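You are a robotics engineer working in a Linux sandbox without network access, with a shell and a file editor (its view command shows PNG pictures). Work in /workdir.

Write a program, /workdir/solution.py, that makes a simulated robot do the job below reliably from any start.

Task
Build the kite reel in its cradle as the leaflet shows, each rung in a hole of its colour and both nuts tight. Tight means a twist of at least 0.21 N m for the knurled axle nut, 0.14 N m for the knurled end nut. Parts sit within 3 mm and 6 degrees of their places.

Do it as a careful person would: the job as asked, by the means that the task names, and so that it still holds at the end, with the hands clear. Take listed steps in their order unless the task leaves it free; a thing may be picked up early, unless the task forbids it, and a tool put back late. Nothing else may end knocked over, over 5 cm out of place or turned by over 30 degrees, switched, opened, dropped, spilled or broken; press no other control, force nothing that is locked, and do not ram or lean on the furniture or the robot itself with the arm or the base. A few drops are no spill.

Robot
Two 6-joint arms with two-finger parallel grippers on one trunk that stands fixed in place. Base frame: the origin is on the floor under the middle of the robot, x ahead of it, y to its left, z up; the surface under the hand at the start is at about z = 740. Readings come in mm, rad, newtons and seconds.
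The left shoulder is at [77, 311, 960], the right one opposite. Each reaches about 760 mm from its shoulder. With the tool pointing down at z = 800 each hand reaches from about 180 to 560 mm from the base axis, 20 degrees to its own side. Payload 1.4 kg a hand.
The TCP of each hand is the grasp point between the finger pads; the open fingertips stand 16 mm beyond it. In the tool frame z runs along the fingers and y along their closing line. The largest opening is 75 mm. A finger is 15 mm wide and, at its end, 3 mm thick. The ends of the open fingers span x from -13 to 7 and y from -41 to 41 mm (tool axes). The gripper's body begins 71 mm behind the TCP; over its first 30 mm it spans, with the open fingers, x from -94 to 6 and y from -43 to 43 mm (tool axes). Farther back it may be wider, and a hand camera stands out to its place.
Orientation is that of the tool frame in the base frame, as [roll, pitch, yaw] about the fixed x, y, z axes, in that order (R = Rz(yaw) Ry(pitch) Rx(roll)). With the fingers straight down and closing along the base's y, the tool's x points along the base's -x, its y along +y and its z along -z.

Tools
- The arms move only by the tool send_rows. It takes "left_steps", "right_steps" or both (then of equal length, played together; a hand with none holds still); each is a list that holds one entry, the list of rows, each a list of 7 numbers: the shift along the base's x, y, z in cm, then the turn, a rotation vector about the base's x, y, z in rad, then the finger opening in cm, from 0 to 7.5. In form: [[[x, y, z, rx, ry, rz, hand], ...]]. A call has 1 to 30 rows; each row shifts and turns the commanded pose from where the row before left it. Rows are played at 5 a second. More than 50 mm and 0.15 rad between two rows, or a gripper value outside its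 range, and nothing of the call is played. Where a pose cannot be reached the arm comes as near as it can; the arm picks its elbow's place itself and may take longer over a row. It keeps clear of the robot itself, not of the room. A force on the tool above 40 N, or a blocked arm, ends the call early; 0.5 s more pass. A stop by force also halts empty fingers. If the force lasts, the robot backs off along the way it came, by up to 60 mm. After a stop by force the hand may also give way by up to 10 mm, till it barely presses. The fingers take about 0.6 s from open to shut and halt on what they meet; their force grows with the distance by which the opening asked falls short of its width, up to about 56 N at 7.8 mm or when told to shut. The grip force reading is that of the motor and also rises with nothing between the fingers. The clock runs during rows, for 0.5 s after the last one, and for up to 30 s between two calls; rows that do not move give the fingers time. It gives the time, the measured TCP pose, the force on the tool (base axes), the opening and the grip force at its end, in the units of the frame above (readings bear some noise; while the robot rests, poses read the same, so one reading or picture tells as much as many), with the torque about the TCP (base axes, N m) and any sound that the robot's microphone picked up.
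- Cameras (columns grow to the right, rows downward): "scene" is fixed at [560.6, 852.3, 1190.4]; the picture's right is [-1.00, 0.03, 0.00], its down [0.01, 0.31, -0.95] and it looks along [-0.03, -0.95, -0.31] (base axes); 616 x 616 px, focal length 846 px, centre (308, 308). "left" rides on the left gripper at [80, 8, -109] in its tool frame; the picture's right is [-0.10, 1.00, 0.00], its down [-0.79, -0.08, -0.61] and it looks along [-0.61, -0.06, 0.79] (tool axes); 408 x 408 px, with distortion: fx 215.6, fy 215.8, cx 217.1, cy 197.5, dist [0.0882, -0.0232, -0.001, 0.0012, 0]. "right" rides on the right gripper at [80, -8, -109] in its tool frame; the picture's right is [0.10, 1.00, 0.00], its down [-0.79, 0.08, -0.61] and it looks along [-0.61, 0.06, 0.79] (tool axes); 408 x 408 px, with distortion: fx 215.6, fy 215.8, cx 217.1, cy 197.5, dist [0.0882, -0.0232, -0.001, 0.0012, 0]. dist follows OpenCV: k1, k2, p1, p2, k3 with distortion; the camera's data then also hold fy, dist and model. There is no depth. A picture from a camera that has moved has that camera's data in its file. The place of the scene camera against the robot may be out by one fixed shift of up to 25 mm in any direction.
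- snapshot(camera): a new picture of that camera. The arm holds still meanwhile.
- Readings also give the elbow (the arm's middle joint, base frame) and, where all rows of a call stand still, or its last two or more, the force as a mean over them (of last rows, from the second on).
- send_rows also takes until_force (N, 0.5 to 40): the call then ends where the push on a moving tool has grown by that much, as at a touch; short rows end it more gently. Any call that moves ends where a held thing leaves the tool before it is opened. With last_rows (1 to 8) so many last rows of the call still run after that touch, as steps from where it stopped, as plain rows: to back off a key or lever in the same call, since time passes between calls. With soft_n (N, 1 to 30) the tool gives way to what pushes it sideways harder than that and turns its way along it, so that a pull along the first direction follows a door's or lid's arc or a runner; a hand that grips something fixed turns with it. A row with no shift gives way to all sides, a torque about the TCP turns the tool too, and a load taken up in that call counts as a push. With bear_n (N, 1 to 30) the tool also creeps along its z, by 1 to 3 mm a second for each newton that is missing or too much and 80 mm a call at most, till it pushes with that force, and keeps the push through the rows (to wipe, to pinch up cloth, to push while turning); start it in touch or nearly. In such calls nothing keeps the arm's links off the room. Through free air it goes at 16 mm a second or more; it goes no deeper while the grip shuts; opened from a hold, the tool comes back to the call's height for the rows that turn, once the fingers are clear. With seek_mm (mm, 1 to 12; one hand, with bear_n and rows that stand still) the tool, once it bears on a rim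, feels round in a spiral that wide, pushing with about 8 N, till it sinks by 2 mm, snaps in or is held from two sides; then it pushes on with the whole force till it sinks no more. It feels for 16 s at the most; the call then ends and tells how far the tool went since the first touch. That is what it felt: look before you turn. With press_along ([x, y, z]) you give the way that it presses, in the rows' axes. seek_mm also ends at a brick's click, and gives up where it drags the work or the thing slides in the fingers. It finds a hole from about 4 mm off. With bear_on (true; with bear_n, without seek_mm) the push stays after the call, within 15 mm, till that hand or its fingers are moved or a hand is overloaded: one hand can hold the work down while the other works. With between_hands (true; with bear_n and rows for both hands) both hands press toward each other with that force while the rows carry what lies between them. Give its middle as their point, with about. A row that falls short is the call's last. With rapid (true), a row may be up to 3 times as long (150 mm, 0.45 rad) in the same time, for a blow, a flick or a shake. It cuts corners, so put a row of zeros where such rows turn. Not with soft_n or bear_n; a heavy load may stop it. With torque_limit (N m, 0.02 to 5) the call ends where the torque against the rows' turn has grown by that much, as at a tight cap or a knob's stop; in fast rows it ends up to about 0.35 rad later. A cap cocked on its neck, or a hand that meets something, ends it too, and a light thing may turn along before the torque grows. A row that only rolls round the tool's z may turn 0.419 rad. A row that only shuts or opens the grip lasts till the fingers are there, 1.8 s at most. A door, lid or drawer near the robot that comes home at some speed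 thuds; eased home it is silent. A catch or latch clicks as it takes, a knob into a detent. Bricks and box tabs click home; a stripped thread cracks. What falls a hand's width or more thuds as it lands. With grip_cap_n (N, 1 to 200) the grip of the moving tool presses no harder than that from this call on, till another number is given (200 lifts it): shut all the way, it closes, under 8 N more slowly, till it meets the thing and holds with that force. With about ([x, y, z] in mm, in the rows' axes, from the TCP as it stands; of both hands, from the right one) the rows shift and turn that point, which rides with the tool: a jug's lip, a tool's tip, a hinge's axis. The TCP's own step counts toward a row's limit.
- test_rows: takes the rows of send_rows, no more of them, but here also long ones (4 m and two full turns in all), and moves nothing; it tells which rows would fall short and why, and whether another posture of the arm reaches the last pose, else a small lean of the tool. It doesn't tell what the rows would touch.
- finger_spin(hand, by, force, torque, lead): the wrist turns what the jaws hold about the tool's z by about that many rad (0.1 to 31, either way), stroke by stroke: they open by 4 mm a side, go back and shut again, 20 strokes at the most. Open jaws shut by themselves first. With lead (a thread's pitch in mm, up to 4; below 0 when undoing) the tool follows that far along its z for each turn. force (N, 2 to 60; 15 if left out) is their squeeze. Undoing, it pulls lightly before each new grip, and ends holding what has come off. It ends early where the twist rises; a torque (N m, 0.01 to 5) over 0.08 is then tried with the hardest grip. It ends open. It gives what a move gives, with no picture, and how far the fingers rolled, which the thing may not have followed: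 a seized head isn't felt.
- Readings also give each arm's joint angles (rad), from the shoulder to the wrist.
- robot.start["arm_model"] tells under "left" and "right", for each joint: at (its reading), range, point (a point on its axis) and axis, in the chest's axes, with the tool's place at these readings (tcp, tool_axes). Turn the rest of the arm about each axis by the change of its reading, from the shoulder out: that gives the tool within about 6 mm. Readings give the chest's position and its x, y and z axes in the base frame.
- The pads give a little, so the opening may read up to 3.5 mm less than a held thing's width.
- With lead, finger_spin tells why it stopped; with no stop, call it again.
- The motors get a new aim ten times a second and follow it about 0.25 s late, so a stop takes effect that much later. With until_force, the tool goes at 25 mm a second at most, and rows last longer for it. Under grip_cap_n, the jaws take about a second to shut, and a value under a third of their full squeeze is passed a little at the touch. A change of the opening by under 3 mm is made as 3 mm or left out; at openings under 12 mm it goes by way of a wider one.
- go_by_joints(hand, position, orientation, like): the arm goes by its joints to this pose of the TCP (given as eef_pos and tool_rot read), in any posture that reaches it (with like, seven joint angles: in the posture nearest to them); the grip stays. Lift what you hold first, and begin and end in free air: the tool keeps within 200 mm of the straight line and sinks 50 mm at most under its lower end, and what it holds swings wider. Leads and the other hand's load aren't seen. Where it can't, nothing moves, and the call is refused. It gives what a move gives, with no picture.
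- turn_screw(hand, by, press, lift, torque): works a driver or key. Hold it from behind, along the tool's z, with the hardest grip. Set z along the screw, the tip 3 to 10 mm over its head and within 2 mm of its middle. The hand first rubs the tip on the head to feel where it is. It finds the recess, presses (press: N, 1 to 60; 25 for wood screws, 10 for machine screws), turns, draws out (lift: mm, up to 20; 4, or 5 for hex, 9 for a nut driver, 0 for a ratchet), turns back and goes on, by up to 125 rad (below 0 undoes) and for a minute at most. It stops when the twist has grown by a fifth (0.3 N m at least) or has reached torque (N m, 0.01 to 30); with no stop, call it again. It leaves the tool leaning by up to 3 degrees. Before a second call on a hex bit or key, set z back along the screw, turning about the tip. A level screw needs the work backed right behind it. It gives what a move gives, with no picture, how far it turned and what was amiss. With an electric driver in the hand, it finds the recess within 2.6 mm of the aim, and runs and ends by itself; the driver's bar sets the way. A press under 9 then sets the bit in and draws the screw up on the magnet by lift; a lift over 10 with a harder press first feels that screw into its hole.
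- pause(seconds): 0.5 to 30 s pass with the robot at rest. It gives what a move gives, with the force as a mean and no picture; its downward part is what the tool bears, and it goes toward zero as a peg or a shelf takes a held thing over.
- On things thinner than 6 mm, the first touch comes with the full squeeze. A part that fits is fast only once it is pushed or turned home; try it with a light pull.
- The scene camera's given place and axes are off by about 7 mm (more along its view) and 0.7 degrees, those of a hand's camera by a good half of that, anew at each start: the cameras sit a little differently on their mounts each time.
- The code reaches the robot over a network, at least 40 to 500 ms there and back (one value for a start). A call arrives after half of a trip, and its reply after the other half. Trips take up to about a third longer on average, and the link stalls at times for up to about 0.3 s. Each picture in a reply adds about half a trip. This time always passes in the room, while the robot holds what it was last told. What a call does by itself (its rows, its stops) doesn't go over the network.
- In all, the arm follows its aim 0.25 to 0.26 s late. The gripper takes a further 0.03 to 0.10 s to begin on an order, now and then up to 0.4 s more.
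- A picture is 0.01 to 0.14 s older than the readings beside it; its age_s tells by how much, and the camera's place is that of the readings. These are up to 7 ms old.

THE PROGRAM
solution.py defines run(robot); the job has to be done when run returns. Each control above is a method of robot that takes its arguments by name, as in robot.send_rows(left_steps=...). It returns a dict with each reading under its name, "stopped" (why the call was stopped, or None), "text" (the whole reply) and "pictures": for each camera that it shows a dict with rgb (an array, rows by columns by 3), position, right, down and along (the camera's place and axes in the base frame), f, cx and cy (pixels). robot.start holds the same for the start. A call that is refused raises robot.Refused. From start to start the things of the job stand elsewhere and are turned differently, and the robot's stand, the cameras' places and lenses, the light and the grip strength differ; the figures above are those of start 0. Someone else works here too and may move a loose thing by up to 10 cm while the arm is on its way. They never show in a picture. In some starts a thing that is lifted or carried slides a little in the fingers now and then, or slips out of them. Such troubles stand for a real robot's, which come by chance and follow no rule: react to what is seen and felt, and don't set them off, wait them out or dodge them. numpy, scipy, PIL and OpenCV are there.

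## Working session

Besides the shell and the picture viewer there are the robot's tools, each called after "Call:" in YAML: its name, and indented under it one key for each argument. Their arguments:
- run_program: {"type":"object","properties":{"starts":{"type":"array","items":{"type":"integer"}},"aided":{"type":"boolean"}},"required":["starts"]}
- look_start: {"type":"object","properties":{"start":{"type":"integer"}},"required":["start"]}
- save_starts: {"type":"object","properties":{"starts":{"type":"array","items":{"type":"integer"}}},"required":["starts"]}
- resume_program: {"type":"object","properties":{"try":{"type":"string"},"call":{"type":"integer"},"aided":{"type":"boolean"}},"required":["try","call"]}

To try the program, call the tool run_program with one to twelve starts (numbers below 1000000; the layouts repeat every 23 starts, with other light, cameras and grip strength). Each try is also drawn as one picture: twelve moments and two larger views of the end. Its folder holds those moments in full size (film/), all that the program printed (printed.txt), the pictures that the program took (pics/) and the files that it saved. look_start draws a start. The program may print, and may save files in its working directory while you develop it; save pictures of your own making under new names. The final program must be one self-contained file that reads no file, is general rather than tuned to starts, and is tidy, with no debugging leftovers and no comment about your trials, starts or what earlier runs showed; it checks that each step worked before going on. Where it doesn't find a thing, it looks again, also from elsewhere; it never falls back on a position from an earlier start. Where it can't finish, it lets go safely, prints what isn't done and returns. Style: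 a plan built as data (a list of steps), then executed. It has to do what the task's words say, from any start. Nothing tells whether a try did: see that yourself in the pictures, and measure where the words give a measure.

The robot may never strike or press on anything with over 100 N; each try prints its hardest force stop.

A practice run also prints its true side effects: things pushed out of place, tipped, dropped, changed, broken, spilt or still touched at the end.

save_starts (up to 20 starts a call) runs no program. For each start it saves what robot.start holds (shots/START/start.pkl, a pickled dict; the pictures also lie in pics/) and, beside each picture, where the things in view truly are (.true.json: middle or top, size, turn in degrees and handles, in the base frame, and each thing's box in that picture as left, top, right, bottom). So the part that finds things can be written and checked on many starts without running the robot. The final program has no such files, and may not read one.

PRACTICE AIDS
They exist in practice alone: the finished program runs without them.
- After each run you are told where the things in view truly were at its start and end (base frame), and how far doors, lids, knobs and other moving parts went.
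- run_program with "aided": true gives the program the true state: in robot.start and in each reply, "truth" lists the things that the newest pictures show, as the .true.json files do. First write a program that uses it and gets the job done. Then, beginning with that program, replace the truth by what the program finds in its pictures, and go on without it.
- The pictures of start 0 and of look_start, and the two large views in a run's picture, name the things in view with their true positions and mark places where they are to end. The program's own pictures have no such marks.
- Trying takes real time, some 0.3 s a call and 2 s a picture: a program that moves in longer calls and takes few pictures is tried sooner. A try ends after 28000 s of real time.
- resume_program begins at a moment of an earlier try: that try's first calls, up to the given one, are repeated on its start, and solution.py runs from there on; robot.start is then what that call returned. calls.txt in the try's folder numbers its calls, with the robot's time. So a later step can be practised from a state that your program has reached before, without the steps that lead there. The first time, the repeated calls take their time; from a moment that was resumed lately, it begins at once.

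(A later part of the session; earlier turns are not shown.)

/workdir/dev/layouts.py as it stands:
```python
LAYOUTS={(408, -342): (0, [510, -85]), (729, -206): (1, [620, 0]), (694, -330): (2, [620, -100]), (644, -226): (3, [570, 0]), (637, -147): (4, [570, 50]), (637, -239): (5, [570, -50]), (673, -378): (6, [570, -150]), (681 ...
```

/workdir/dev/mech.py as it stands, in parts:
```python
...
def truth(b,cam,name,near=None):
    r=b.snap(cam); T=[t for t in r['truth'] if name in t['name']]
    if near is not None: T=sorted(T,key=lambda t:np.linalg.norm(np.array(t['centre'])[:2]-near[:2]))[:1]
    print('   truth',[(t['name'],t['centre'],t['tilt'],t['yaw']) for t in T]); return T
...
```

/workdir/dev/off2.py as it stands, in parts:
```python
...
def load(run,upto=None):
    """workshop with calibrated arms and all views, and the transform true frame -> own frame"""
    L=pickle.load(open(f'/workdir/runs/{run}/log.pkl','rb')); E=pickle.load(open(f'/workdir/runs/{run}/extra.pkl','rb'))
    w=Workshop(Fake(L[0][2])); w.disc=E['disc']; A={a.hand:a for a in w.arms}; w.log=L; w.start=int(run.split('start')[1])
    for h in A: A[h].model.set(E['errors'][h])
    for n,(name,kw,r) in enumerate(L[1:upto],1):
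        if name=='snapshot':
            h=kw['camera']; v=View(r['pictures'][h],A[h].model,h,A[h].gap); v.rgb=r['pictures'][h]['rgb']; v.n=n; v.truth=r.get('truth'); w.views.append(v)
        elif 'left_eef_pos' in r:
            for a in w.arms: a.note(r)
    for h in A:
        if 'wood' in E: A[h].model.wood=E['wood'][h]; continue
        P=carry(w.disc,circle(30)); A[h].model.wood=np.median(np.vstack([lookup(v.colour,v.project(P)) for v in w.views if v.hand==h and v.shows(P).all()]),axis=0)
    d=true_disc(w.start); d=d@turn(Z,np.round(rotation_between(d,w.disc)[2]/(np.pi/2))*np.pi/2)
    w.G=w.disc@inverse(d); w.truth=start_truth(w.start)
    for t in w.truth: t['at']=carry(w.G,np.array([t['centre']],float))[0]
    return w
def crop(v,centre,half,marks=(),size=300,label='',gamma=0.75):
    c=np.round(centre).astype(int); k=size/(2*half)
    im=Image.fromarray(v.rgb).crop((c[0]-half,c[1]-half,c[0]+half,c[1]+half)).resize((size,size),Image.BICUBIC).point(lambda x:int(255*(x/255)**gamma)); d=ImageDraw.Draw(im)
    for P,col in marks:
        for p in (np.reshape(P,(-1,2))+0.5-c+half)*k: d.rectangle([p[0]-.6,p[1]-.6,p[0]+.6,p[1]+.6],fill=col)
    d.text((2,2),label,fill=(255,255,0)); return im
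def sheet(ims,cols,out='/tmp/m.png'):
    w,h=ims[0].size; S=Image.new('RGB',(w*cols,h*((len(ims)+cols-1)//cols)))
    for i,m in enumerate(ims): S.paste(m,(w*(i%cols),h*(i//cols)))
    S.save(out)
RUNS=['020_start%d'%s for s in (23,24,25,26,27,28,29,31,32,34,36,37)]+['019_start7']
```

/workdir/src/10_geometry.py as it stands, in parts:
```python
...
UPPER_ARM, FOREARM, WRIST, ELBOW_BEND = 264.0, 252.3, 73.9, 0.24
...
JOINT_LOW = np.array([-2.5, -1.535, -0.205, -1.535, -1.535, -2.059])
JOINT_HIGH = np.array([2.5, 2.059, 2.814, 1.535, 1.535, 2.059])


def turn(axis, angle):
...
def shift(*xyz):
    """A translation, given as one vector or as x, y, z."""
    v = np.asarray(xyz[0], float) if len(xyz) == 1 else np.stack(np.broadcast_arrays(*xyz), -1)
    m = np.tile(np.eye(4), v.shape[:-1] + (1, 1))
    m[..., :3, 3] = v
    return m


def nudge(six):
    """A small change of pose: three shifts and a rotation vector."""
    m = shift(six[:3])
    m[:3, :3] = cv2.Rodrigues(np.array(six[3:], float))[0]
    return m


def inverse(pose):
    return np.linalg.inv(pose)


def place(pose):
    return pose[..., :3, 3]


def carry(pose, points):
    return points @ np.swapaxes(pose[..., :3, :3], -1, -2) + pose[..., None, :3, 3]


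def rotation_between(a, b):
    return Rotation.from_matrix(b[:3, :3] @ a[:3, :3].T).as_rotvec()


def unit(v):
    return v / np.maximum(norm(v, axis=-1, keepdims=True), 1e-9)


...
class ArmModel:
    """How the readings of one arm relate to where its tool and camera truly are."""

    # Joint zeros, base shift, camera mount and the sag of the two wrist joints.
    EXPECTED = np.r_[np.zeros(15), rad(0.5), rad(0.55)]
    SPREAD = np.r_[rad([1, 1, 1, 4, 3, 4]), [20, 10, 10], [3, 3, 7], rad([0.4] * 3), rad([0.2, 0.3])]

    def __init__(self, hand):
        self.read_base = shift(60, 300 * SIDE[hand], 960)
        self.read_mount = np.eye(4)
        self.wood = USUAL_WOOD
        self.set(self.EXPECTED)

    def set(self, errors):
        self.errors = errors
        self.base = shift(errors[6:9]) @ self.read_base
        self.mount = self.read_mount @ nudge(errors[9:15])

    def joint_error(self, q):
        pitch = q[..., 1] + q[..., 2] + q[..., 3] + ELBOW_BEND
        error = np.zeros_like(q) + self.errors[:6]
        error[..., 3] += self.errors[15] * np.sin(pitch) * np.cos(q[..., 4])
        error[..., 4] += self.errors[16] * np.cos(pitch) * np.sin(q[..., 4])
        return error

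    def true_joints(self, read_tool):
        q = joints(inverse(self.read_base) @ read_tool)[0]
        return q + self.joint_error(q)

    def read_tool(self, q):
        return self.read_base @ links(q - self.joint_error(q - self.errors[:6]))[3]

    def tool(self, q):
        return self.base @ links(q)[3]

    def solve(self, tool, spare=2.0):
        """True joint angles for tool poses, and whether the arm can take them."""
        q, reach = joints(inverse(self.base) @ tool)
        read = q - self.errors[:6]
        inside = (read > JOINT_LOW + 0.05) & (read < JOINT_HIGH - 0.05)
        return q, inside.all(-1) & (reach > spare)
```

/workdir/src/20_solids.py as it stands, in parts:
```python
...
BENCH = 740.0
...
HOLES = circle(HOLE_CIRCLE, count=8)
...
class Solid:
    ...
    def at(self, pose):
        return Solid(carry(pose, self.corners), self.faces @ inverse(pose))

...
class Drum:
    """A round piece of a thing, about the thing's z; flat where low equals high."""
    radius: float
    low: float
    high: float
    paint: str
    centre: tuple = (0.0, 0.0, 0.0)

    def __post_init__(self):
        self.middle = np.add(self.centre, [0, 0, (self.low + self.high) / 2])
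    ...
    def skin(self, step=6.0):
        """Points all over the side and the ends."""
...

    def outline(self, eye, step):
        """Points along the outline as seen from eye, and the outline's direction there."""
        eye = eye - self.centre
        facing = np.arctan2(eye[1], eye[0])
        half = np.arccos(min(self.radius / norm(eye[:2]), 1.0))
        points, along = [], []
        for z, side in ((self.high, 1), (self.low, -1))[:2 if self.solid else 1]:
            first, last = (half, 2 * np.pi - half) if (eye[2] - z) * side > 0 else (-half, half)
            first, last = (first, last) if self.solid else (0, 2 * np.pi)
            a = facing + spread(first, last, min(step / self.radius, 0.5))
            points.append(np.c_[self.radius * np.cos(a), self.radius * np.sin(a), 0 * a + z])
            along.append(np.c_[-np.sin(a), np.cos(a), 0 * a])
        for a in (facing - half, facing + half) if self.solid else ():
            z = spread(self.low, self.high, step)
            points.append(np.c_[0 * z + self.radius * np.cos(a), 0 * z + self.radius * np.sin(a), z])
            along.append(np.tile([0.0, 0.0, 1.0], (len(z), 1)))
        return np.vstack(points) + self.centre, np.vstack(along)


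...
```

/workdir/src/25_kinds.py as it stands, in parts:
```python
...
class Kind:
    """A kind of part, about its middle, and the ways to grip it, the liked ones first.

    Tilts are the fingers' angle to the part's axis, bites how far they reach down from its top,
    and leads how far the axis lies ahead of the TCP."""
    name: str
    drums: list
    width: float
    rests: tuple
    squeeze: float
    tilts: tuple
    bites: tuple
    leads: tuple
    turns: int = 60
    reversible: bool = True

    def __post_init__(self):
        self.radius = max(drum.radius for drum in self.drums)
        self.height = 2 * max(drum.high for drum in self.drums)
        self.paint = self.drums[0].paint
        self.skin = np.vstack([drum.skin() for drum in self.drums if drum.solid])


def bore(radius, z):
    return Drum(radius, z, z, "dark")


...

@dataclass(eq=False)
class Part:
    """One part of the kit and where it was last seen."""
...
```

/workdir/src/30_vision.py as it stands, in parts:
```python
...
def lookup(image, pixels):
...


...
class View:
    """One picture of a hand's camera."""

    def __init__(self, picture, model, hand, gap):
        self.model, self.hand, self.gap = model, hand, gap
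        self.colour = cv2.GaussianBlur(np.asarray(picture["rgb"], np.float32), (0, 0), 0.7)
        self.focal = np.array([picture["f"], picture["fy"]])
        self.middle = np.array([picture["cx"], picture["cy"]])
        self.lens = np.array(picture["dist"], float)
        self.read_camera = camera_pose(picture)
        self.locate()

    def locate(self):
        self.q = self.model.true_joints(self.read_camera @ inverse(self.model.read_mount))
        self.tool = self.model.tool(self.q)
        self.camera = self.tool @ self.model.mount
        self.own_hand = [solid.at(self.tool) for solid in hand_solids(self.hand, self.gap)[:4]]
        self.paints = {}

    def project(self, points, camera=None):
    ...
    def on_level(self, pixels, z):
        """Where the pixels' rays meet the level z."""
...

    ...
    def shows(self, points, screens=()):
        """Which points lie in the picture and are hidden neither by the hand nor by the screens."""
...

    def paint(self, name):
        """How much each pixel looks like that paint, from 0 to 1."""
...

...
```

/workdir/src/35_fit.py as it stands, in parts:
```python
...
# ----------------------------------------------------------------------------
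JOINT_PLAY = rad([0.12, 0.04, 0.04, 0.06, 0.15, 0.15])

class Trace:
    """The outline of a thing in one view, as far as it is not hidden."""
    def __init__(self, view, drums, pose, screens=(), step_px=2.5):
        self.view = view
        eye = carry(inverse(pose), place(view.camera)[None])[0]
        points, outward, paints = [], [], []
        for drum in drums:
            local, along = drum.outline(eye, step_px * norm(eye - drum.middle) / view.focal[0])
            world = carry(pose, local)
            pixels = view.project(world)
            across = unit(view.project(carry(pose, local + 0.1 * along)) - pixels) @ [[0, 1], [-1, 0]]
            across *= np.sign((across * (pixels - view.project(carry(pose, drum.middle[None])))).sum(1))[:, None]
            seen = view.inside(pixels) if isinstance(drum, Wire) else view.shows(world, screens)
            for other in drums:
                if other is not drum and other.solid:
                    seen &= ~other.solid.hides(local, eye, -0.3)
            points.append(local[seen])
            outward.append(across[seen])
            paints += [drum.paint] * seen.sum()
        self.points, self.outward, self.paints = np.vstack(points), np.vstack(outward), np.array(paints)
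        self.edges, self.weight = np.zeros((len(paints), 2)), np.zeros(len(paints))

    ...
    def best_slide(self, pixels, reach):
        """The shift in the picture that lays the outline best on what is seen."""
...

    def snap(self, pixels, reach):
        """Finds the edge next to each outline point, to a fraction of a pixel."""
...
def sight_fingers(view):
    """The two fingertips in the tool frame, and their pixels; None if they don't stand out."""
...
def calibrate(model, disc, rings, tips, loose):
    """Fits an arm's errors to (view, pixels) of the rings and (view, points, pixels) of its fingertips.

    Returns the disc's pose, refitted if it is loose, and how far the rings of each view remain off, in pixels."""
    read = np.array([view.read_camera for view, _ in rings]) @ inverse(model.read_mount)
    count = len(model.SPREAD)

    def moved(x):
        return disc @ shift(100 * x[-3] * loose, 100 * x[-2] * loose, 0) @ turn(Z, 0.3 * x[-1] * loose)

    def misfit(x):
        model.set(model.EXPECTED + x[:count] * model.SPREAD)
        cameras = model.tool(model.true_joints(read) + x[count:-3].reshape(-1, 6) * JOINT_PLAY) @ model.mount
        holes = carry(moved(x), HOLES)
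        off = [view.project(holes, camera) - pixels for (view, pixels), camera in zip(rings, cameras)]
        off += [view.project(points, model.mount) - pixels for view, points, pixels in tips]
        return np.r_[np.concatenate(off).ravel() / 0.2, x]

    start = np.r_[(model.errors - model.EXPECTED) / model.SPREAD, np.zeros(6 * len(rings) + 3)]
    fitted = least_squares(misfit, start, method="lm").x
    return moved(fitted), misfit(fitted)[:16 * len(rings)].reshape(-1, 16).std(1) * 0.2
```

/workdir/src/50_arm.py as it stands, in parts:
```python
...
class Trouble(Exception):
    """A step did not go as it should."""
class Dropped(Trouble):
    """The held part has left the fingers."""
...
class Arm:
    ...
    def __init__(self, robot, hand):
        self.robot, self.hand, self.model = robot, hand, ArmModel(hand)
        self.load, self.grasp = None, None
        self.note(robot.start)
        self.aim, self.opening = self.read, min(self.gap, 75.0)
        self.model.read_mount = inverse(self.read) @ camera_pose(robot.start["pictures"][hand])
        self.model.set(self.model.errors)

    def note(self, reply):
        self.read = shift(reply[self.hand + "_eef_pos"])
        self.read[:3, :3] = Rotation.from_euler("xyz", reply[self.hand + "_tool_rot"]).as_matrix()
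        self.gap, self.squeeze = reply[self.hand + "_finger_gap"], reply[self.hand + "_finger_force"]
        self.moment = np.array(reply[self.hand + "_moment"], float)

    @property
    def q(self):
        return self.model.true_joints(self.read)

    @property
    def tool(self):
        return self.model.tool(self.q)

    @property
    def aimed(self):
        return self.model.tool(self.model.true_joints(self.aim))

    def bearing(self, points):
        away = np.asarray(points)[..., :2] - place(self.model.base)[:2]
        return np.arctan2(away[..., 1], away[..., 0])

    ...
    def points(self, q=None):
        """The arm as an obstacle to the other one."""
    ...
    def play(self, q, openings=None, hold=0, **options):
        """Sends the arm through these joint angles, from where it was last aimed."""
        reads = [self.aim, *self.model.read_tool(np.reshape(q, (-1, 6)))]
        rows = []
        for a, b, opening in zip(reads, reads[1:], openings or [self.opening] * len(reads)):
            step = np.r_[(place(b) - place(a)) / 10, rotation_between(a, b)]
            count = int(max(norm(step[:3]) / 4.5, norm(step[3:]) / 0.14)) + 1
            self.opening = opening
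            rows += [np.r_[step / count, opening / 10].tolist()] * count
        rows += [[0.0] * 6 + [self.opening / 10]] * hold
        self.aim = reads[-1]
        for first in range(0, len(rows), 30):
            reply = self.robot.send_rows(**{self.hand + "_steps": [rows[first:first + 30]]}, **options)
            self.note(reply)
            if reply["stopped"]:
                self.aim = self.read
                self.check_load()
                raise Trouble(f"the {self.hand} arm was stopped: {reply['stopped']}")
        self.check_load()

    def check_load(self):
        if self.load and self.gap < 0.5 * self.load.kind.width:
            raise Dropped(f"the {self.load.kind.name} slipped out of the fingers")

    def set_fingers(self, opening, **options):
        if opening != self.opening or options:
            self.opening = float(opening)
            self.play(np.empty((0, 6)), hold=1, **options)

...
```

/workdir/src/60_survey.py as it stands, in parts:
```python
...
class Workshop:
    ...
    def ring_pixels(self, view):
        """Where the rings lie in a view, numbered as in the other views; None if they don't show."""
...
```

```bash
cd /workdir; cat > /tmp/t.py <<'E'
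import sys; sys.path.insert(0,'dev')
from off2 import *
D=pickle.load(open('/tmp/calD.pkl','rb'))
def feats(q,dq):
    a1=q[:,1]; a2=a1+q[:,2]; p=a2+q[:,3]+ELBOW_BEND
    t4=np.sin(p)*np.cos(q[:,4]); t3=np.sin(a2); t2=np.sin(a1)
    return [(0,np.tanh(dq[:,0]/0.004)),(1,t2),(1,t3),(1,t4),(2,t3),(2,t4),(3,t4),(3,np.cos(p)*np.cos(q[:,5])),(4,np.cos(p)*np.sin(q[:,4])),(4,np.cos(p)*np.sin(q[:,5])),(5,np.sin(p)*np.sin(q[:,5])),(5,np.cos(p)*np.sin(q[:,4])*np.cos(q[:,5]))]
k=12; A=np.zeros((k,k)); b=np.zeros(k); tot=0; N=0; out=[]
for it in range(1):
  for r,h,err,rb,rm,disc,R,F,(fo,mi,le) in D:
    m=ArmModel(h); m.read_mount=rm; v=View.__new__(View); v.focal,v.middle,v.lens=fo,mi,le
    q=np.array([x[0] for x in R]); dq=np.array([x[1] for x in R]); px=np.array([x[2] for x in R]); Fe=feats(q,dq)
    SP=np.r_[rad([3,1,1,4,3,4]),40,40,6,3,3,7,rad([.4]*3)]; play=rad([.06,.04,.04,.06,.12,.12])
    def f(x):
        m.set(np.r_[x[k:k+15]*SP,0,0]); Q=q+m.joint_error(q)+x[15+k:].reshape(-1,6)*play
        for i,(j,ft) in enumerate(Fe): Q[:,j]+=rad(1)*x[i]*ft
        loc=carry(inverse(m.tool(Q)@m.mount),carry(disc,HOLES)); off=(v.project(loc,np.eye(4))-px).ravel()
        return np.r_[off/0.15,np.concatenate([v.project(p,m.mount)-t for p,t in F]).ravel()/0.2,x[:k]*0.3,x[k:]]
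    s=least_squares(f,np.r_[np.zeros(k),err[:15]/SP,np.zeros(6*len(q))],method='lm')
    H=s.jac.T@s.jac; Cv=np.linalg.inv(H); I=np.linalg.inv(Cv[:k,:k]); A+=I-0.09*np.eye(k); b+=I@s.x[:k]; tot+=2*s.cost; N+=len(q); out.append((s.x,Cv,I,SP))
A+=0.09*np.eye(k); x=np.linalg.solve(A,b); print(x); print(np.sqrt(np.diag(np.linalg.inv(A))),tot/N)
E=np.array([(sx+Cv[:,:k]@I@(x-sx[:k]))[k:k+15]*SP for sx,Cv,I,SP in out]); E[:,:6]=np.degrees(E[:,:6]); E[:,12:]=np.degrees(E[:,12:]); print(E.mean(0)); print(E.std(0))
c=np.linalg.lstsq(np.c_[E[:,1:6],np.ones(len(E))],E[:,8],rcond=None)[0]; print(c,(E[:,8]-np.c_[E[:,1:6],np.ones(len(E))]@c).std())
E
python /tmp/t.py
```

```text
[-0.09  0.44  0.27  0.09  0.18  0.21  0.23  0.5   0.18 -0.39 -0.22  0.57]
[0.01 0.03 0.16 0.05 0.17 0.09 0.08 0.03 0.06 0.04 0.06 0.07] 7.125619912801718
[ 0.35 -0.48 -0.3   0.8   0.17  0.1  -2.99 -3.5  -0.34  0.41 -1.02  0.23  0.21  0.12  0.04]
[ 1.18  0.31  0.38  2.45  1.3   2.02 12.59  9.41  2.48  1.92  2.36  4.42  0.23  0.3   0.3 ]
[ 5.54  3.04 -0.74 -0.2  -0.03  3.86] 0.8489631675855157
```

```bash
cd /workdir; python - <<'E'
p='/workdir/src/10_geometry.py'; s=open(p).read()
a=s.index('    # Joint zeros'); b=s.index('    def __init__(self, hand):')
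s=s[:a]+'''    # Joint zeros, base shift, camera mount and how much the joints sag.
    EXPECTED = np.r_[rad([0, -0.45, -0.3, 0.5, 0, 0]), np.zeros(9), rad(1)]
    SPREAD = np.r_[rad([1, 0.5, 0.5, 3.5, 2.5, 3.5]), [20, 10, 5], [3, 3, 6], rad([0.35] * 3), rad(0.25)]

'''+s[b:]
a=s.index('        pitch = q[..., 1]'); b=s.index('    def true_joints')
s=s[:a]+'''        _, lean, bend, nod, wag, roll = np.moveaxis(q, -1, 0)
        out, down = np.sin(lean + bend + nod + ELBOW_BEND), np.cos(lean + bend + nod + ELBOW_BEND)
        sag = [0 * lean,
               0.44 * np.sin(lean) + 0.27 * np.sin(lean + bend) + 0.09 * out * np.cos(wag),
               0.18 * np.sin(lean + bend) + 0.21 * out * np.cos(wag),
               0.23 * out * np.cos(wag) + 0.50 * down * np.cos(roll),
               0.18 * down * np.sin(wag) - 0.39 * down * np.sin(roll),
               0.57 * down * np.sin(wag) * np.cos(roll) - 0.22 * out * np.sin(roll)]
        return self.errors[:6] + self.errors[15] * np.stack(sag, -1)

'''+s[b:]
s=s.replace('''JOINT_HIGH = np.array([2.5, 2.059, 2.814, 1.535, 1.535, 2.059])
''','''JOINT_HIGH = np.array([2.5, 2.059, 2.814, 1.535, 1.535, 2.059])
SWING_BACKLASH = rad(0.09)
''')
open(p,'w').write(s)

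p='/workdir/src/30_vision.py'; s=open(p).read()
s=s.replace("def __init__(self, picture, model, hand, gap):\n        self.model, self.hand, self.gap = model, hand, gap","def __init__(self, picture, model, hand, gap, slack):\n        self.model, self.hand, self.gap, self.slack = model, hand, gap, slack")
s=s.replace("inverse(self.model.read_mount))\n","inverse(self.model.read_mount)) + self.slack\n")
open(p,'w').write(s)

p='/workdir/src/35_fit.py'; s=open(p).read()
s=s.replace("rad([0.12, 0.04, 0.04, 0.06, 0.15, 0.15])","rad([0.06, 0.04, 0.04, 0.06, 0.12, 0.12])")
s=s.replace("    count = len(model.SPREAD)\n","    count, slack = len(model.SPREAD), np.array([view.slack for view, _ in rings])\n")
s=s.replace("model.true_joints(read) + x[count:-3]","model.true_joints(read) + slack + x[count:-3]")
open(p,'w').write(s)

p='/workdir/src/50_arm.py'; s=open(p).read()
s=s.replace('''        self.note(robot.start)
        self.aim, self.opening = self.read, min(self.gap, 75.0)
''','''        self.slack = np.zeros(6)
        self.note(robot.start)
        self.sync()
        self.opening = min(self.gap, 75.0)
''')
s=s.replace('''        return self.model.true_joints(self.read)
''','''        return self.model.true_joints(self.read) + self.slack
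''')
s=s.replace('''    @property
    def aimed(self):
        return self.model.tool(self.model.true_joints(self.aim))
''','''    @property
    def aimed(self):
        return self.model.tool(self.aim)

    def sync(self):
        """Takes the aim to be where the tool is; only right while it presses on nothing."""
        self.aim, self.read_aim = self.q, self.read
''')
a=s.index('        reads = [self.aim'); b=s.index('    def check_load')
s=s[:a]+'''        q = np.reshape(q, (-1, 6))
        motor, swing, slack = q.copy(), self.aim[0], self.aim[0] - self.model.true_joints(self.read_aim)[0]
        for row in motor:
            if abs(row[0] - swing) > 0.3 * SWING_BACKLASH:
                swing, slack = row[0], -SWING_BACKLASH * np.sign(row[0] - swing)
            row[0] -= slack
        reads = [self.read_aim, *self.model.read_tool(motor)]
        rows = []
        for a, b, opening in zip(reads, reads[1:], openings or [self.opening] * len(q)):
            step = np.r_[(place(b) - place(a)) / 10, rotation_between(a, b)]
            count = int(max(norm(step[:3]) / 4.5, norm(step[3:]) / 0.14)) + 1
            self.opening = opening
            rows += [np.r_[step / count, opening / 10].tolist()] * count
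        rows += [[0.0] * 6 + [self.opening / 10]] * hold
        swing, before = self.q[0], self.q[0] - self.slack[0]
        for first in range(0, len(rows), 30):
            reply = self.robot.send_rows(**{self.hand + "_steps": [rows[first:first + 30]]}, **options)
            self.note(reply)
            if reply["stopped"]:
                break
        after = self.q[0] - self.slack[0]
        for angle in [a for a in motor[:, 0] if min(abs(a - before), abs(a - after)) > 2 * SWING_BACKLASH] + [after]:
            swing = np.clip(swing, angle - SWING_BACKLASH, angle + SWING_BACKLASH)
        self.slack = np.r_[swing - after, np.zeros(5)]
        self.aim, self.read_aim = q[-1] if len(q) else self.aim, reads[-1]
        if reply["stopped"]:
            self.sync()
        if self.load and self.gap < 0.5 * self.load.kind.width:
            raise Dropped(f"the {self.load.kind.name} slipped out of the fingers")
        if reply["stopped"]:
            raise Trouble(f"the {self.hand} arm was stopped: {reply['stopped']}")

'''+s[s.index('    def set_fingers'):]
s=s.replace("self.aim = self.read\n","self.sync()\n").replace("self.hand, self.gap)\n\n    def viewpoints","self.hand, self.gap, self.slack)\n\n    def viewpoints")
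open(p,'w').write(s)

p='/workdir/dev/off2.py'; s=open(p).read()
a=s.index('    for h in A: A[h].model.set'); b=s.index("    for h in A:\n        if 'wood'")
s=s[:a]+'''    old=len(E['errors']['left'])==17; f='/tmp/recal_%s.pkl'%run
    if old and os.path.exists(f): E=pickle.load(open(f,'rb')); old=False; w.disc=E['disc']
    if not old:
        for h in A: A[h].model.set(E['errors'][h])
    for n,(name,kw,r) in enumerate(L[1:upto],1):
        if name=='snapshot':
            h=kw['camera']; v=View(r['pictures'][h],A[h].model,h,A[h].gap,E['slack'][n] if 'slack' in E else A[h].slack); v.rgb=r['pictures'][h]['rgb']; v.n=n; v.truth=r.get('truth'); w.views.append(v)
        elif 'left_eef_pos' in r:
            for a in w.arms:
                a.note(r)
                if a.hand+'_steps' in kw:
                    d=np.array(kw[a.hand+'_steps'][0]); T0=a.read.copy()
                    for row in d[::-1]:
                        T0[:3,3]-=row[:3]*10; T0[:3,:3]=Rotation.from_rotvec(-row[3:6]).as_matrix()@T0[:3,:3]; dq=(a.model.true_joints(a.read)-a.model.true_joints(T0))[0]
                        if abs(dq)>0.004: a.slack=np.r_[-SWING_BACKLASH*np.sign(dq),np.zeros(5)]; break
    if old:
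        for a in w.arms:
            V=[v for v in w.views if v.hand==a.hand]; tips=[(v,*sight_fingers(v)) for v in V if v.gap>20]; rings=[(v,p) for v in V[:-3] if v.gap<20 and (p:=w.ring_pixels(v)) is not None]
            w.disc,off=calibrate(a.model,w.disc,rings,tips,a is w.arms[0])
        for v in w.views: v.locate()
        pickle.dump(dict(disc=w.disc,errors={h:A[h].model.errors for h in A}),open(f,'wb'))
'''+s[b:]
open(p,'w').write(s)
E
cat >> src/35_fit.py <<'E'


@dataclass
class Subject:
    """A thing to be fitted: its drums, its pose, and how far each of the pose's six numbers may be off."""
    drums: list
    pose: np.ndarray
    spread: np.ndarray
    screens: list = ()
    support: list = ()

    @property
    def solids(self):
        return [drum.solid.at(self.pose) for drum in self.drums if drum.solid]


def leeway(across, along, tilt, spin=1e-3):
    return np.r_[across, across, along, rad([tilt, tilt, spin])]


CAMERA_PLAY = np.r_[1.0, 1.0, 1.0, rad([0.17] * 3)]


def fit_poses(views, subjects, slide=6, anchored=True):
    """Moves the subjects until their outlines lie on the edges of all views.

    If anchored, the first view sets the frame; the other cameras may be off a little. Each subject's
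    support becomes, for each view, the number of outline points that show and the share that found an edge."""
    starts, count = [subject.pose for subject in subjects], 6 * len(subjects)
    x = np.zeros(count + 6 * len(views))

    def poses(x):
        cameras = [view.camera @ nudge(off * CAMERA_PLAY * (k > 0 or not anchored))
                   for k, (view, off) in enumerate(zip(views, x[count:].reshape(-1, 6)))]
        return [start @ nudge(off * s.spread) for s, start, off in zip(subjects, starts, x.reshape(-1, 6))], cameras

    def outlines(x):
        things, cameras = poses(x)
        return [trace.view.project(carry(things[i], trace.points), cameras[k]) for i, k, trace in traces]

    def misfit(x):
        off = [trace.weight * trace.misfit(pixels) for (_, _, trace), pixels in zip(traces, outlines(x))]
        return np.concatenate(off + [np.zeros(0)])

    for reach in (2.5, 2.0, 1.5):
        traces = [(i, k, Trace(view, s.drums, s.pose, [*s.screens, *(b for o in subjects if o is not s for b in o.solids)]))
                  for i, s in enumerate(subjects) for k, view in enumerate(views)]
        traces = [entry for entry in traces if len(entry[2].points) > 5]
        for (_, _, trace), pixels in zip(traces, outlines(x)):
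            trace.snap(pixels + (trace.best_slide(pixels, slide) if slide and reach > 2 else 0), reach)
        for softness in (20.0, 1.2, 0.6) if reach > 2 else (0.6, 0.5):
            off = misfit(x)
            slopes = np.stack([(misfit(x + 1e-3 * step) - off) / 1e-3 for step in np.eye(len(x))], -1)
            weighted = slopes.T / (1 + (off / softness) ** 2)
            x = x - np.linalg.solve(weighted @ slopes + 0.5 * np.eye(len(x)), weighted @ off + 0.5 * x)
        for subject, pose in zip(subjects, poses(x)[0]):
            subject.pose = pose
    for subject in subjects:
        subject.support = np.zeros((len(views), 2))
    for (i, k, trace), pixels in zip(traces, outlines(x)):
        subjects[i].support[k] = len(pixels), np.mean(trace.weight / (1 + (trace.misfit(pixels) / 0.9) ** 4))
E
cat > /tmp/t.py <<'E'
import sys; sys.path.insert(0,'dev')
from off2 import *
K={'red rung':RUNGS['red'],'green rung':RUNGS['green'],'top cheek':CHEEK,'hub tube':HUB,'steel washer':STEEL,'nylon washer':NYLON,'finger guard':GUARD,'rubber sleeve':SLEEVE,'knurled axle nut':AXLE_NUT,'knurled end nut':END_NUT}
R={}; ims=[]
for r in RUNS:
    w=load(r); P=[Part(K[t['name']],shift(t['at'])@turn(Z,rad(t['yaw'])+rotation_between(np.eye(4),w.G)[2])) for t in w.truth]
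    reel=[Drum(76,-50,0,'').solid.at(w.disc)]
    for p,t in zip(P,w.truth):
        scr=reel+[s for o in P if o is not p and norm(place(o.pose)-t['at'])<200 for s in o.solids()]
        V=sorted([v for v in w.views if v.shows(p.points()[::7],scr).mean()>.7],key=lambda v:norm(place(v.camera)-t['at']))[:4]
        tl=25 if t['tilt'] else 2
        s=Subject(p.kind.drums,p.pose,leeway(10,5,tl,10 if p.kind is CHEEK else 1e-3),scr); t0=time.time(); fit_poses(V,[s],anchored=False)
        R.setdefault(t['name'],[]).append(np.r_[place(s.pose)-t['at'],s.support[:,1].mean(),s.support[:,1].min(),len(V),time.time()-t0,np.degrees(rotation_between(p.pose,s.pose)[2])])
        if t['tilt']: print(r,t['name'],t['tilt'],np.degrees(np.arccos(s.pose[2,2])),s.support[:,1])
        if r in RUNS[9:11] and ('rung' not in t['name'] or t is w.truth[0]):
            v=V[0]; tr=Trace(v,s.drums,s.pose,scr); px=v.project(carry(s.pose,tr.points)); px=px+tr.best_slide(px,4); ims.append(crop(v,px.mean(0),max(18,int(np.ptp(px,axis=0).max()*.65)),[(px,(0,255,255))],size=260,label=t['name']))
for k,v in R.items(): v=np.array(v); print('%-17s'%k,'mean',v.mean(0),'sd',v.std(0)[[0,1,2,7]],'min',v.min(0)[3:6])
sheet(ims,6)
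E
python /tmp/t.py
```

```text
020_start29 knurled axle nut 40 10.209959754095292 [0.5  0.33 0.49 0.51]
020_start34 knurled end nut 25 15.365721244487702 [0.48 0.67 0.57 0.72]
020_start37 knurled end nut 28 11.813584060574847 [0.55 0.34 0.7  0.5 ]
red rung          mean [-0.53  0.12  1.36  0.66  0.59  3.9   0.19  0.  ] sd [0.75 1.   1.12 0.  ] min [0.5  0.36 3.  ]
green rung        mean [-0.46  0.44  1.25  0.63  0.55  3.92  0.18  0.  ] sd [0.78 0.78 1.2  0.  ] min [0.55 0.38 3.  ]
top cheek         mean [-1.22  0.77 -0.07  0.5   0.34  4.    0.35  0.03] sd [0.64 0.85 0.51 0.39] min [0.45 0.25 4.  ]
hub tube          mean [-1.34 -0.28  0.34  0.71  0.57  3.92  0.12  0.  ] sd [1.38 1.05 2.06 0.  ] min [0.52 0.19 3.  ]
steel washer      mean [ 0.21 -0.44  1.37  0.73  0.63  4.    0.16  0.  ] sd [0.82 1.33 0.74 0.  ] min [0.6  0.55 4.  ]
finger guard      mean [-0.82  0.41  1.18  0.72  0.62  4.    0.17  0.  ] sd [0.98 0.79 0.69 0.  ] min [0.64 0.45 4.  ]
rubber sleeve     mean [-1.6   0.04  1.8   0.82  0.64  3.85  0.14  0.  ] sd [1.87 1.75 2.38 0.  ] min [0.7  0.44 2.  ]
nylon washer      mean [-0.07 -0.44  1.52  0.68  0.55  3.92  0.15 -0.  ] sd [0.52 1.08 0.62 0.  ] min [0.55 0.42 3.  ]
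knurled axle nut  mean [ 0.41 -0.48 -0.04  0.68  0.54  4.    0.16 -0.  ] sd [1.15 1.19 2.1  0.  ] min [0.46 0.32 4.  ]
knurled end nut   mean [ 0.12 -0.35  0.55  0.76  0.65  4.    0.15 -0.  ] sd [0.25 0.69 0.77 0.  ] min [0.52 0.34 4.  ]
```

View /tmp/m.png

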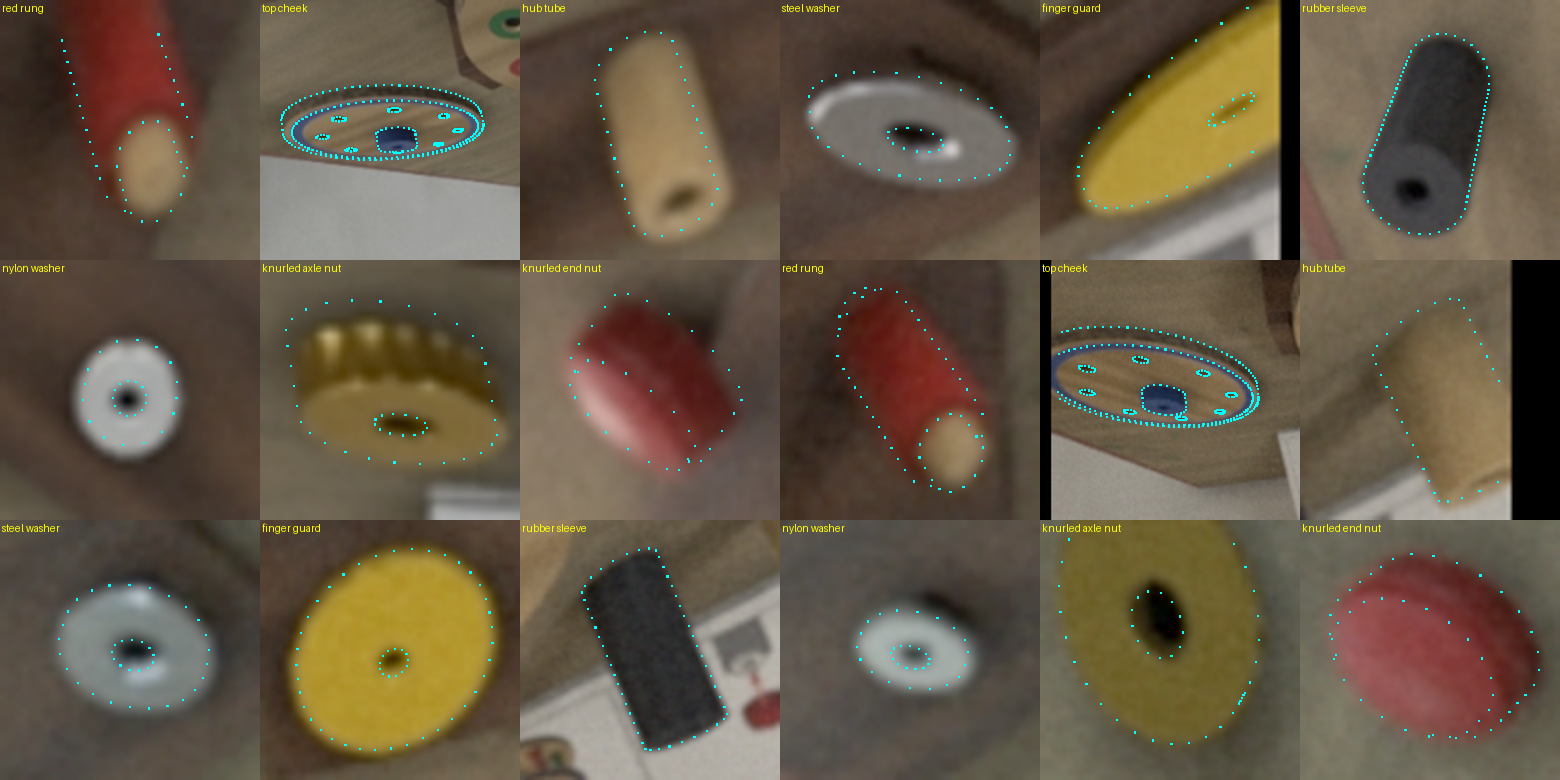

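```bash
cd /workdir; cat >> dev/off2.py <<'E'
K={'red rung':RUNGS['red'],'green rung':RUNGS['green'],'top cheek':CHEEK,'hub tube':HUB,'steel washer':STEEL,'nylon washer':NYLON,'finger guard':GUARD,'rubber sleeve':SLEEVE,'knurled axle nut':AXLE_NUT,'knurled end nut':END_NUT}
E
cat > /tmp/dims.py <<'E'
import sys; sys.path.insert(0,'dev')
from off2 import *
import copy
cases={}
for r in RUNS:
    w=load(r); P=[Part(K[t['name']],shift(t['at'])@turn(Z,rad(t['yaw'])+rotation_between(np.eye(4),w.G)[2])) for t in w.truth]
    reel=[Drum(76,-50,0,'').solid.at(w.disc)]
    for p,t in zip(P,w.truth):
        if t['tilt']: continue
        scr=reel+[s for o in P if o is not p and norm(place(o.pose)-t['at'])<200 for s in o.solids()]
        V=sorted([v for v in w.views if v.shows(p.points()[::7],scr).mean()>.8],key=lambda v:norm(place(v.camera)-t['at']))[:4]
        if len(V)>2: cases.setdefault(t['name'],[]).append((np.mean([norm(place(v.camera)-t['at']) for v in V]),p.pose,V,scr))
for name,C in cases.items():
    if name=='green rung': continue
    C=sorted(C,key=lambda c:c[0])[:7]; drums=list(K[name].drums); nd=min(len(drums),4)
    for it in range(4):
        A=[];b=[];sup=[]
        for _,pose,V,scr in C:
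            s=Subject(drums,pose,leeway(6,1.0,1,3 if 'cheek' in name else 1e-3),scr); fit_poses(V,[s],anchored=False); sup.append(s.support[:,1].mean())
            for v in V:
                rows=[];rhs=[];nu=[]
                tr=Trace(v,drums,s.pose,scr); 
                if len(tr.points)<20: continue
                px=v.project(carry(s.pose,tr.points)); tr.snap(px+tr.best_slide(px,4),2); off=tr.misfit(px); J=np.zeros((len(px),3*nd+2)); J[:,-2:]=tr.outward
                for j,d in enumerate(drums):
                    rel=tr.points-d.centre; rr=np.hypot(rel[:,0],rel[:,1]); m=(np.abs(rr-d.radius)<1e-3)&(rel[:,2]>d.low-1e-3)&(rel[:,2]<d.high+1e-3); jj=min(j,nd-1)
                    for c,dv in enumerate((rel*[1,1,0]/rr[:,None],np.outer(np.abs(rel[:,2]-d.low)<1e-3,[0,0,1.*bool(d.solid)]),np.outer(np.abs(rel[:,2]-d.high)<1e-3,[0,0,1.]))):
                        J[m,3*jj+c]=((v.project(carry(s.pose,tr.points+0.1*dv))-px)*tr.outward).sum(1)[m]/0.1
                W=tr.weight.copy()
                for _ in range(2):
                    sl=np.linalg.lstsq(J[:,-2:]*W[:,None],off*W,rcond=None)[0]; W=tr.weight/np.sqrt(1+((off-J[:,-2:]@sl)/1.0)**2)
                Jw=J*W[:,None]; Pj=np.eye(len(px))-Jw[:,-2:]@np.linalg.pinv(Jw[:,-2:]); A.append(Pj@Jw[:,:-2]); b.append(Pj@(off*W))
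        A=np.vstack(A); b=np.concatenate(b); dx=-np.linalg.solve(A.T@A+8*np.eye(3*nd),A.T@b).reshape(nd,3)
        drums=[Drum(d.radius+dx[min(j,nd-1),0],d.low+dx[min(j,nd-1),1 if d.solid else 2],d.high+dx[min(j,nd-1),2],d.paint,d.centre) for j,d in enumerate(drums)]
    print(name,'%.2f'%np.mean(sup),[np.round([d.radius,d.low,d.high],1).tolist() for d in drums[:nd]],flush=True)
E
time python /tmp/dims.py
```

```text
red rung 0.77 [[6.9, -23.9, 24.0], [3.9, 25.5, 32.2], [4.0, -33.5, -24.5]]
top cheek 0.25 [[15.5, -1.9, 11.3], [76.2, -9.9, -1.6], [70.3, -2.0, -2.0], [3.9, -2.0, -2.0]]
hub tube 0.78 [[10.9, -24.2, 24.2]]
steel washer 0.99 [[13.9, 0.2, 1.1], [3.9, 0.8, 0.8]]
finger guard 0.90 [[25.7, -2.2, 2.3], [3.5, 1.9, 1.9]]
rubber sleeve 0.85 [[13.7, -34.5, 34.3]]
nylon washer 0.96 [[10.7, -1.3, 1.9], [3.1, 1.4, 1.4]]
knurled axle nut 0.84 [[14.6, -4.3, 6.0], [4.0, 5.7, 5.7]]
knurled end nut 0.91 [[13.5, -8.9, 5.5], [12.5, 7.0, 6.8]]
real	0m53.686s
user	0m57.417s
sys	0m1.262s
```

```bash
cd /workdir; python - <<'E'
p='/workdir/src/25_kinds.py'; s=open(p).read()
s=s.replace("    width: float\n","    width: float\n    height: float\n").replace("        self.height = 2 * max(drum.high for drum in self.drums)\n","")
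a=s.index('def bore'); b=s.index('@dataclass(eq=False)')
s=s[:a]+'''def bore(radius, z, centre=(0.0, 0.0, 0.0)):
    return Drum(radius, z, z, "dark", centre)


def rung(colour):
    drums = [Drum(6.9, -24.3, 24.3, colour), Drum(3.9, 24.3, 33, "pale"), Drum(3.9, -33, -24.3, "pale")]
    return Kind(colour + " rung", drums, 13.5, 67, (8,), 25, (58, 52, 64, 70), (29,), (2, 7))


def washer(name, drums, height, squeeze):
    return Kind(name, drums, 2 * drums[0].radius, height, (15, 8, 0), squeeze, (53, 50, 56, 59), (8, 5.5, 3.5), (7,))


RUNGS = {colour: rung(colour) for colour in ("red", "green")}
HUB = Kind("hub tube", [Drum(10.8, -24.6, 24.6, "pale")], 21.5, 50, (0, 8), 20, (59, 63, 67, 71), (29, 21, 14), (3, 7, 11))
CHEEK = Kind("top cheek", [Drum(15.4, -2, 11.3, "blue"), Drum(75, -11.5, -2, None), Drum(70.3, -2, -2, "blue"),
                           *(bore(3.9, -2, hole) for hole in HOLES)],
             30.5, 23, (0,), 50, (56, 53, 59), (9,), (6,), turns=8, reversible=False)
STEEL = washer("steel washer", [Drum(13.8, -1.3, 1.3, "steel"), bore(3.9, 1.3)], 4, 20)
NYLON = washer("nylon washer", [Drum(10.7, -1.7, 1.7, "nylon"), bore(3.1, 1.7)], 4, 16)
GUARD = washer("finger guard", [Drum(25.7, -2.3, 2.3, "yellow")], 5, 20)
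SLEEVE = Kind("rubber sleeve", [Drum(13.6, -34.5, 34.5, "black")], 26.5, 70, (0, 8), 15,
              (60, 65, 70, 75), (45, 32, 21, 14), (4, 8, 12))
AXLE_NUT = Kind("axle nut", [Drum(14.6, -4.5, 6.2, "brass"), bore(4, 6.2)], 29, 14, (0, 8), 28,
                (53, 50, 56), (10, 7.5, 5), (7,))
END_NUT = Kind("end nut", [Drum(13.5, -9, 7, "red")], 26.5, 19, (0, 8), 22, (53, 50, 56), (15, 12, 9.5), (7,), reversible=False)


'''+s[b:]
open(p,'w').write(s)
p='/workdir/src/35_fit.py'; s=open(p).read()
s=s.replace('''        points, outward, paints = [], [], []
        for drum in drums:
            local, along = drum.outline(eye, step_px * norm(eye - drum.middle) / view.focal[0])
''','''        points, outward, paints = [np.zeros((0, 3))], [np.zeros((0, 2))], []
        for drum in drums:
            pixel = norm(eye - drum.middle) / view.focal[0]
            if not drum.shows_outline(eye, pixel):
                continue
            local, along = drum.outline(eye, step_px * pixel)
''')
open(p,'w').write(s)
p='/workdir/src/20_solids.py'; s=open(p).read()
s=s.replace('''    def outline(self, eye, step):
        """Points along the outline as seen''','''    def shows_outline(self, eye, pixel):
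        return self.paint and (self.solid or self.radius * unit(eye - self.middle)[2] > 1.2 * pixel)

    def outline(self, eye, step):
        """Points along the outline as seen''')
s=s.replace('''    def outline(self, eye, step):
        pieces''','''    def shows_outline(self, eye, pixel):
        return True

    def outline(self, eye, step):
        pieces''')
s=s.replace("flat where low equals high.","flat where low equals high, not looked for without paint.")
open(p,'w').write(s)
E
cat > src/40_find.py <<'E'


# ----------------------------------------------------------------------------
# Finding parts
# ----------------------------------------------------------------------------
def tilt_of(pose):
    return np.arccos(np.clip(pose[2, 2], -1, 1))


def lowest(kind, pose):
    """How far a part reaches below its middle."""
    return kind.height / 2 * abs(pose[2, 2]) + kind.drums[0].radius * np.sin(tilt_of(pose))


def patches(view, kind, level):
    """For each patch of the kind's paint and size: where it lies on that level, and the way it stretches."""
    mask = cv2.morphologyEx((view.paint(kind.paint) > 0.5).astype(np.uint8), cv2.MORPH_OPEN, np.ones((3, 3), np.uint8))
    body, found = kind.drums[0], []
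    sizes = np.array([np.pi * body.radius**2, 2 * body.radius * (body.high - body.low)])
    for contour in cv2.findContours(mask, cv2.RETR_LIST, cv2.CHAIN_APPROX_NONE)[0]:
        if 8 < len(contour) < 700:
            rim = view.on_level(contour[:, 0].astype(float), level)[:, :2]
            m = cv2.moments(cv2.convexHull(rim.astype(np.float32)))
            spot = np.array([m["m10"], m["m01"], level * m["m00"]]) / max(m["m00"], 1e-6)
            steep = -unit(spot - place(view.camera))[2]
            if steep > 0.25 and 0.3 * sizes.min() < m["m00"] * steep < 1.6 * sizes.sum():
                found.append((*spot, 0.5 * np.arctan2(2 * m["mu11"], m["mu20"] - m["mu02"])))
    return found


def guesses(kind, views, level, wanted):
    """Spots at which most views show a patch, each with the way the patch stretches."""
    found = [(*patch, k) for k, view in enumerate(views) for patch in patches(view, kind, level) if wanted(np.array(patch[:3]))]
    found = np.array(found).reshape(-1, 5)
    near = norm(found[:, None, :2] - found[:, :2], axis=-1) < 6 + 0.1 * kind.height + 0.2 * kind.drums[0].radius
    while near.any():
        votes = np.array([len(set(found[row, 4])) for row in near])
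        group = near[votes.argmax()].copy()
        if votes.max() < min(2, len(views) - 1):
            return
        yield found[group, :3].mean(0), np.angle(np.exp(2j * found[group, 3]).sum()) / 2
        near[group], near[:, group] = False, False


def best_views(views, kind, pose, screens, count):
    """Near views that show most of a part, taken from places well apart."""
    points = carry(pose, kind.skin[::max(1, len(kind.skin) // 24)])
    rays = np.array([place(pose) - place(view.camera) for view in views])
    merit = np.array([view.shows(points, screens).mean() ** 2 for view in views]) * (1 - 2 * unit(rays)[:, 2]) / norm(rays, axis=1)
    chosen = []
    while len(chosen) < count and merit.max() > 3e-4:
        chosen.append(views[merit.argmax()])
        merit *= np.clip(norm(unit(rays) - unit(rays[merit.argmax()]), axis=1) / 0.4, 0, 1) ** 0.5
    return chosen


def agreement(subject):
    """The share of a fitted outline that found an edge, each view counting by the root of its points."""
    weight = np.sqrt(subject.support[:, 0])
    return weight @ subject.support[:, 1] / (weight.sum() + 1.5)


def turned_to_holes(pose, views):
    """The top cheek's pose, spun so that its holes lie on the darkest spots."""
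    spins = pose @ turn(Z, rad(np.arange(0, 45, 1.5)))
    holes = carry(spins, HOLES - [0, 0, 2])
    light = sum(lookup(view.colour, view.project(holes)).sum((1, 2)) for view in views)
    return spins[light.argmin()]


def examine(kind, poses, views, screens, spread):
    """Fits a part from each of the poses; returns the best agreement and the part, or 0 and None."""
    views = best_views(views, kind, poses[0], screens, 4)
    best = (0.0, None)
    for pose in poses if views else ():
        subject = Subject(kind.drums, turned_to_holes(pose, views) if kind is CHEEK else pose, spread, screens)
        fit_poses(views, [subject], anchored=False)
        best = max(best, (agreement(subject), Part(kind, subject.pose, views)), key=lambda entry: entry[0])
    return best


def bedded(part, levels):
    """The part, put exactly upright on one of the levels if it is nearly so."""
    foot = part.pose[2, 3] - part.kind.height / 2
    level = min(levels, key=lambda level: abs(level - foot))
    if tilt_of(part.pose) < rad(9) and abs(level - foot) < 4 + part.kind.height / 20:
        spin = np.arctan2(part.pose[1, 0], part.pose[0, 0])
        part.pose = shift(*place(part.pose)[:2], level + part.kind.height / 2) @ turn(Z, spin)
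    return part
E
cat > /tmp/t.py <<'E'
import sys; sys.path.insert(0,'dev')
from off2 import *
import itertools
R={}
for r in RUNS:
    w=load(r); t0=time.time(); reel=[Drum(76,-50,0,'').solid.at(w.disc)]; V=[v for v in w.views if v.gap<20]
    for name,kind in K.items():
        T=np.array([t['at'] for t in w.truth if t['name']==name]); res=[]
        want=lambda s: 80<norm(s[:2]-place(w.disc)[:2])<520
        for n,(spot,way) in enumerate(itertools.islice(guesses(kind,V,BENCH+kind.rests[0]+kind.height/2,want),len(T)+3)):
            sc,p=examine(kind,[shift(spot)],V,reel,leeway(10,5,3,5 if kind is CHEEK else 1e-3))
            if p is not None: res.append((sc,norm(T-place(p.pose),axis=1).min(),n))
        good=[x for x in res if x[1]<8]; bad=[x[0] for x in res if x[1]>=8]
        R.setdefault(name,[]).append('%s%.2f/%.2f'%('' if len(good)==len(T) else '!%d:'%len(good),min([g[0] for g in good]+[1]),max(bad+[0])))
    print(r,'%.0fs'%(time.time()-t0),end=' ')
print()
for k,v in R.items(): print('%-16s'%k,' '.join(v).replace('0.','.'))
E
python /tmp/t.py
```

```text
020_start23 8s 020_start24 7s 020_start25 5s 020_start26 5s 020_start27 6s 020_start28 6s 020_start29 6s 020_start31 6s 020_start32 6s 020_start34 7s 020_start36 6s 020_start37 7s 019_start7 7s 
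red rung         .61/.18 .55/.18 .33/.15 .56/.18 .55/.16 .64/.19 .63/.16 .33/.08 .64/.18 .56/.13 .64/.16 .65/.15 !3:.50/.24
green rung       .58/.16 .54/.20 .52/.00 .46/.33 .53/.20 .51/.00 .54/.00 .46/.18 .63/.00 .54/.28 .60/.00 .47/.00 .37/.00
top cheek        .54/.00 .52/.00 .57/.00 .59/.07 .73/.00 .70/.16 .43/.00 .68/.00 .33/.00 .56/.15 .62/.09 .61/.10 .75/.00
hub tube         .77/.32 .61/.21 .68/.45 .67/.21 !0:1.00/.22 .77/.21 .71/.18 .67/.21 .75/.23 .85/.14 .71/.22 .75/.09 .77/.24
steel washer     .86/.38 .82/.45 .87/.38 .83/.35 .84/.35 .91/.46 .82/.41 .89/.38 .84/.50 .83/.49 .84/.40 .83/.49 .86/.42
nylon washer     .85/.39 .88/.46 .76/.54 .77/.50 .90/.48 .89/.50 .82/.50 .88/.48 .81/.50 .89/.46 .78/.56 .90/.54 .87/.48
finger guard     .80/.12 .90/.19 .91/.17 .93/.20 !2:.88/.21 .91/.13 .90/.10 .89/.13 !2:.93/.15 .81/.18 .82/.15 .86/.14 .89/.14
rubber sleeve    .65/.09 .84/.27 .86/.21 .68/.00 .65/.00 .83/.26 .81/.09 .85/.22 .83/.00 .86/.09 .87/.35 .87/.09 .88/.00
knurled axle nut .85/.41 .64/.34 .86/.47 .74/.36 .75/.39 .81/.30 .47/.34 .84/.30 .75/.23 .80/.40 .84/.31 .81/.43 .72/.33
knurled end nut  .75/.26 .85/.22 .82/.23 .81/.22 .79/.27 .81/.16 .71/.20 .84/.19 .84/.48 .56/.22 .77/.30 .60/.14 .83/.18
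```

```bash
cd /workdir; cat > /tmp/t.py <<'E'
import sys; sys.path.insert(0,'dev')
from off2 import *
ims=[]
for r in ('020_start27','020_start24','020_start31'):
    w=load(r); t=[t for t in w.truth if 'hub' in t['name']][0]; reel=[Drum(76,-50,0,'').solid.at(w.disc)]
    V=sorted([v for v in w.views if v.shows(t['at'][None],reel)[0]],key=lambda v:norm(place(v.camera)-t['at']))[:4]
    for v in V:
        c=v.project(t['at'][None])[0]; ims.append(crop(v,c,45,size=190,label='%d %d'%(v.n,norm(place(v.camera)-t['at']))))
        rgb=v.rgb; v.rgb=np.dstack([(v.paint('pale')*255).astype(np.uint8)]*3); ims.append(crop(v,c,45,size=190)); v.rgb=rgb
sheet(ims,8)
E
python /tmp/t.py
```

```text
(no output)
```

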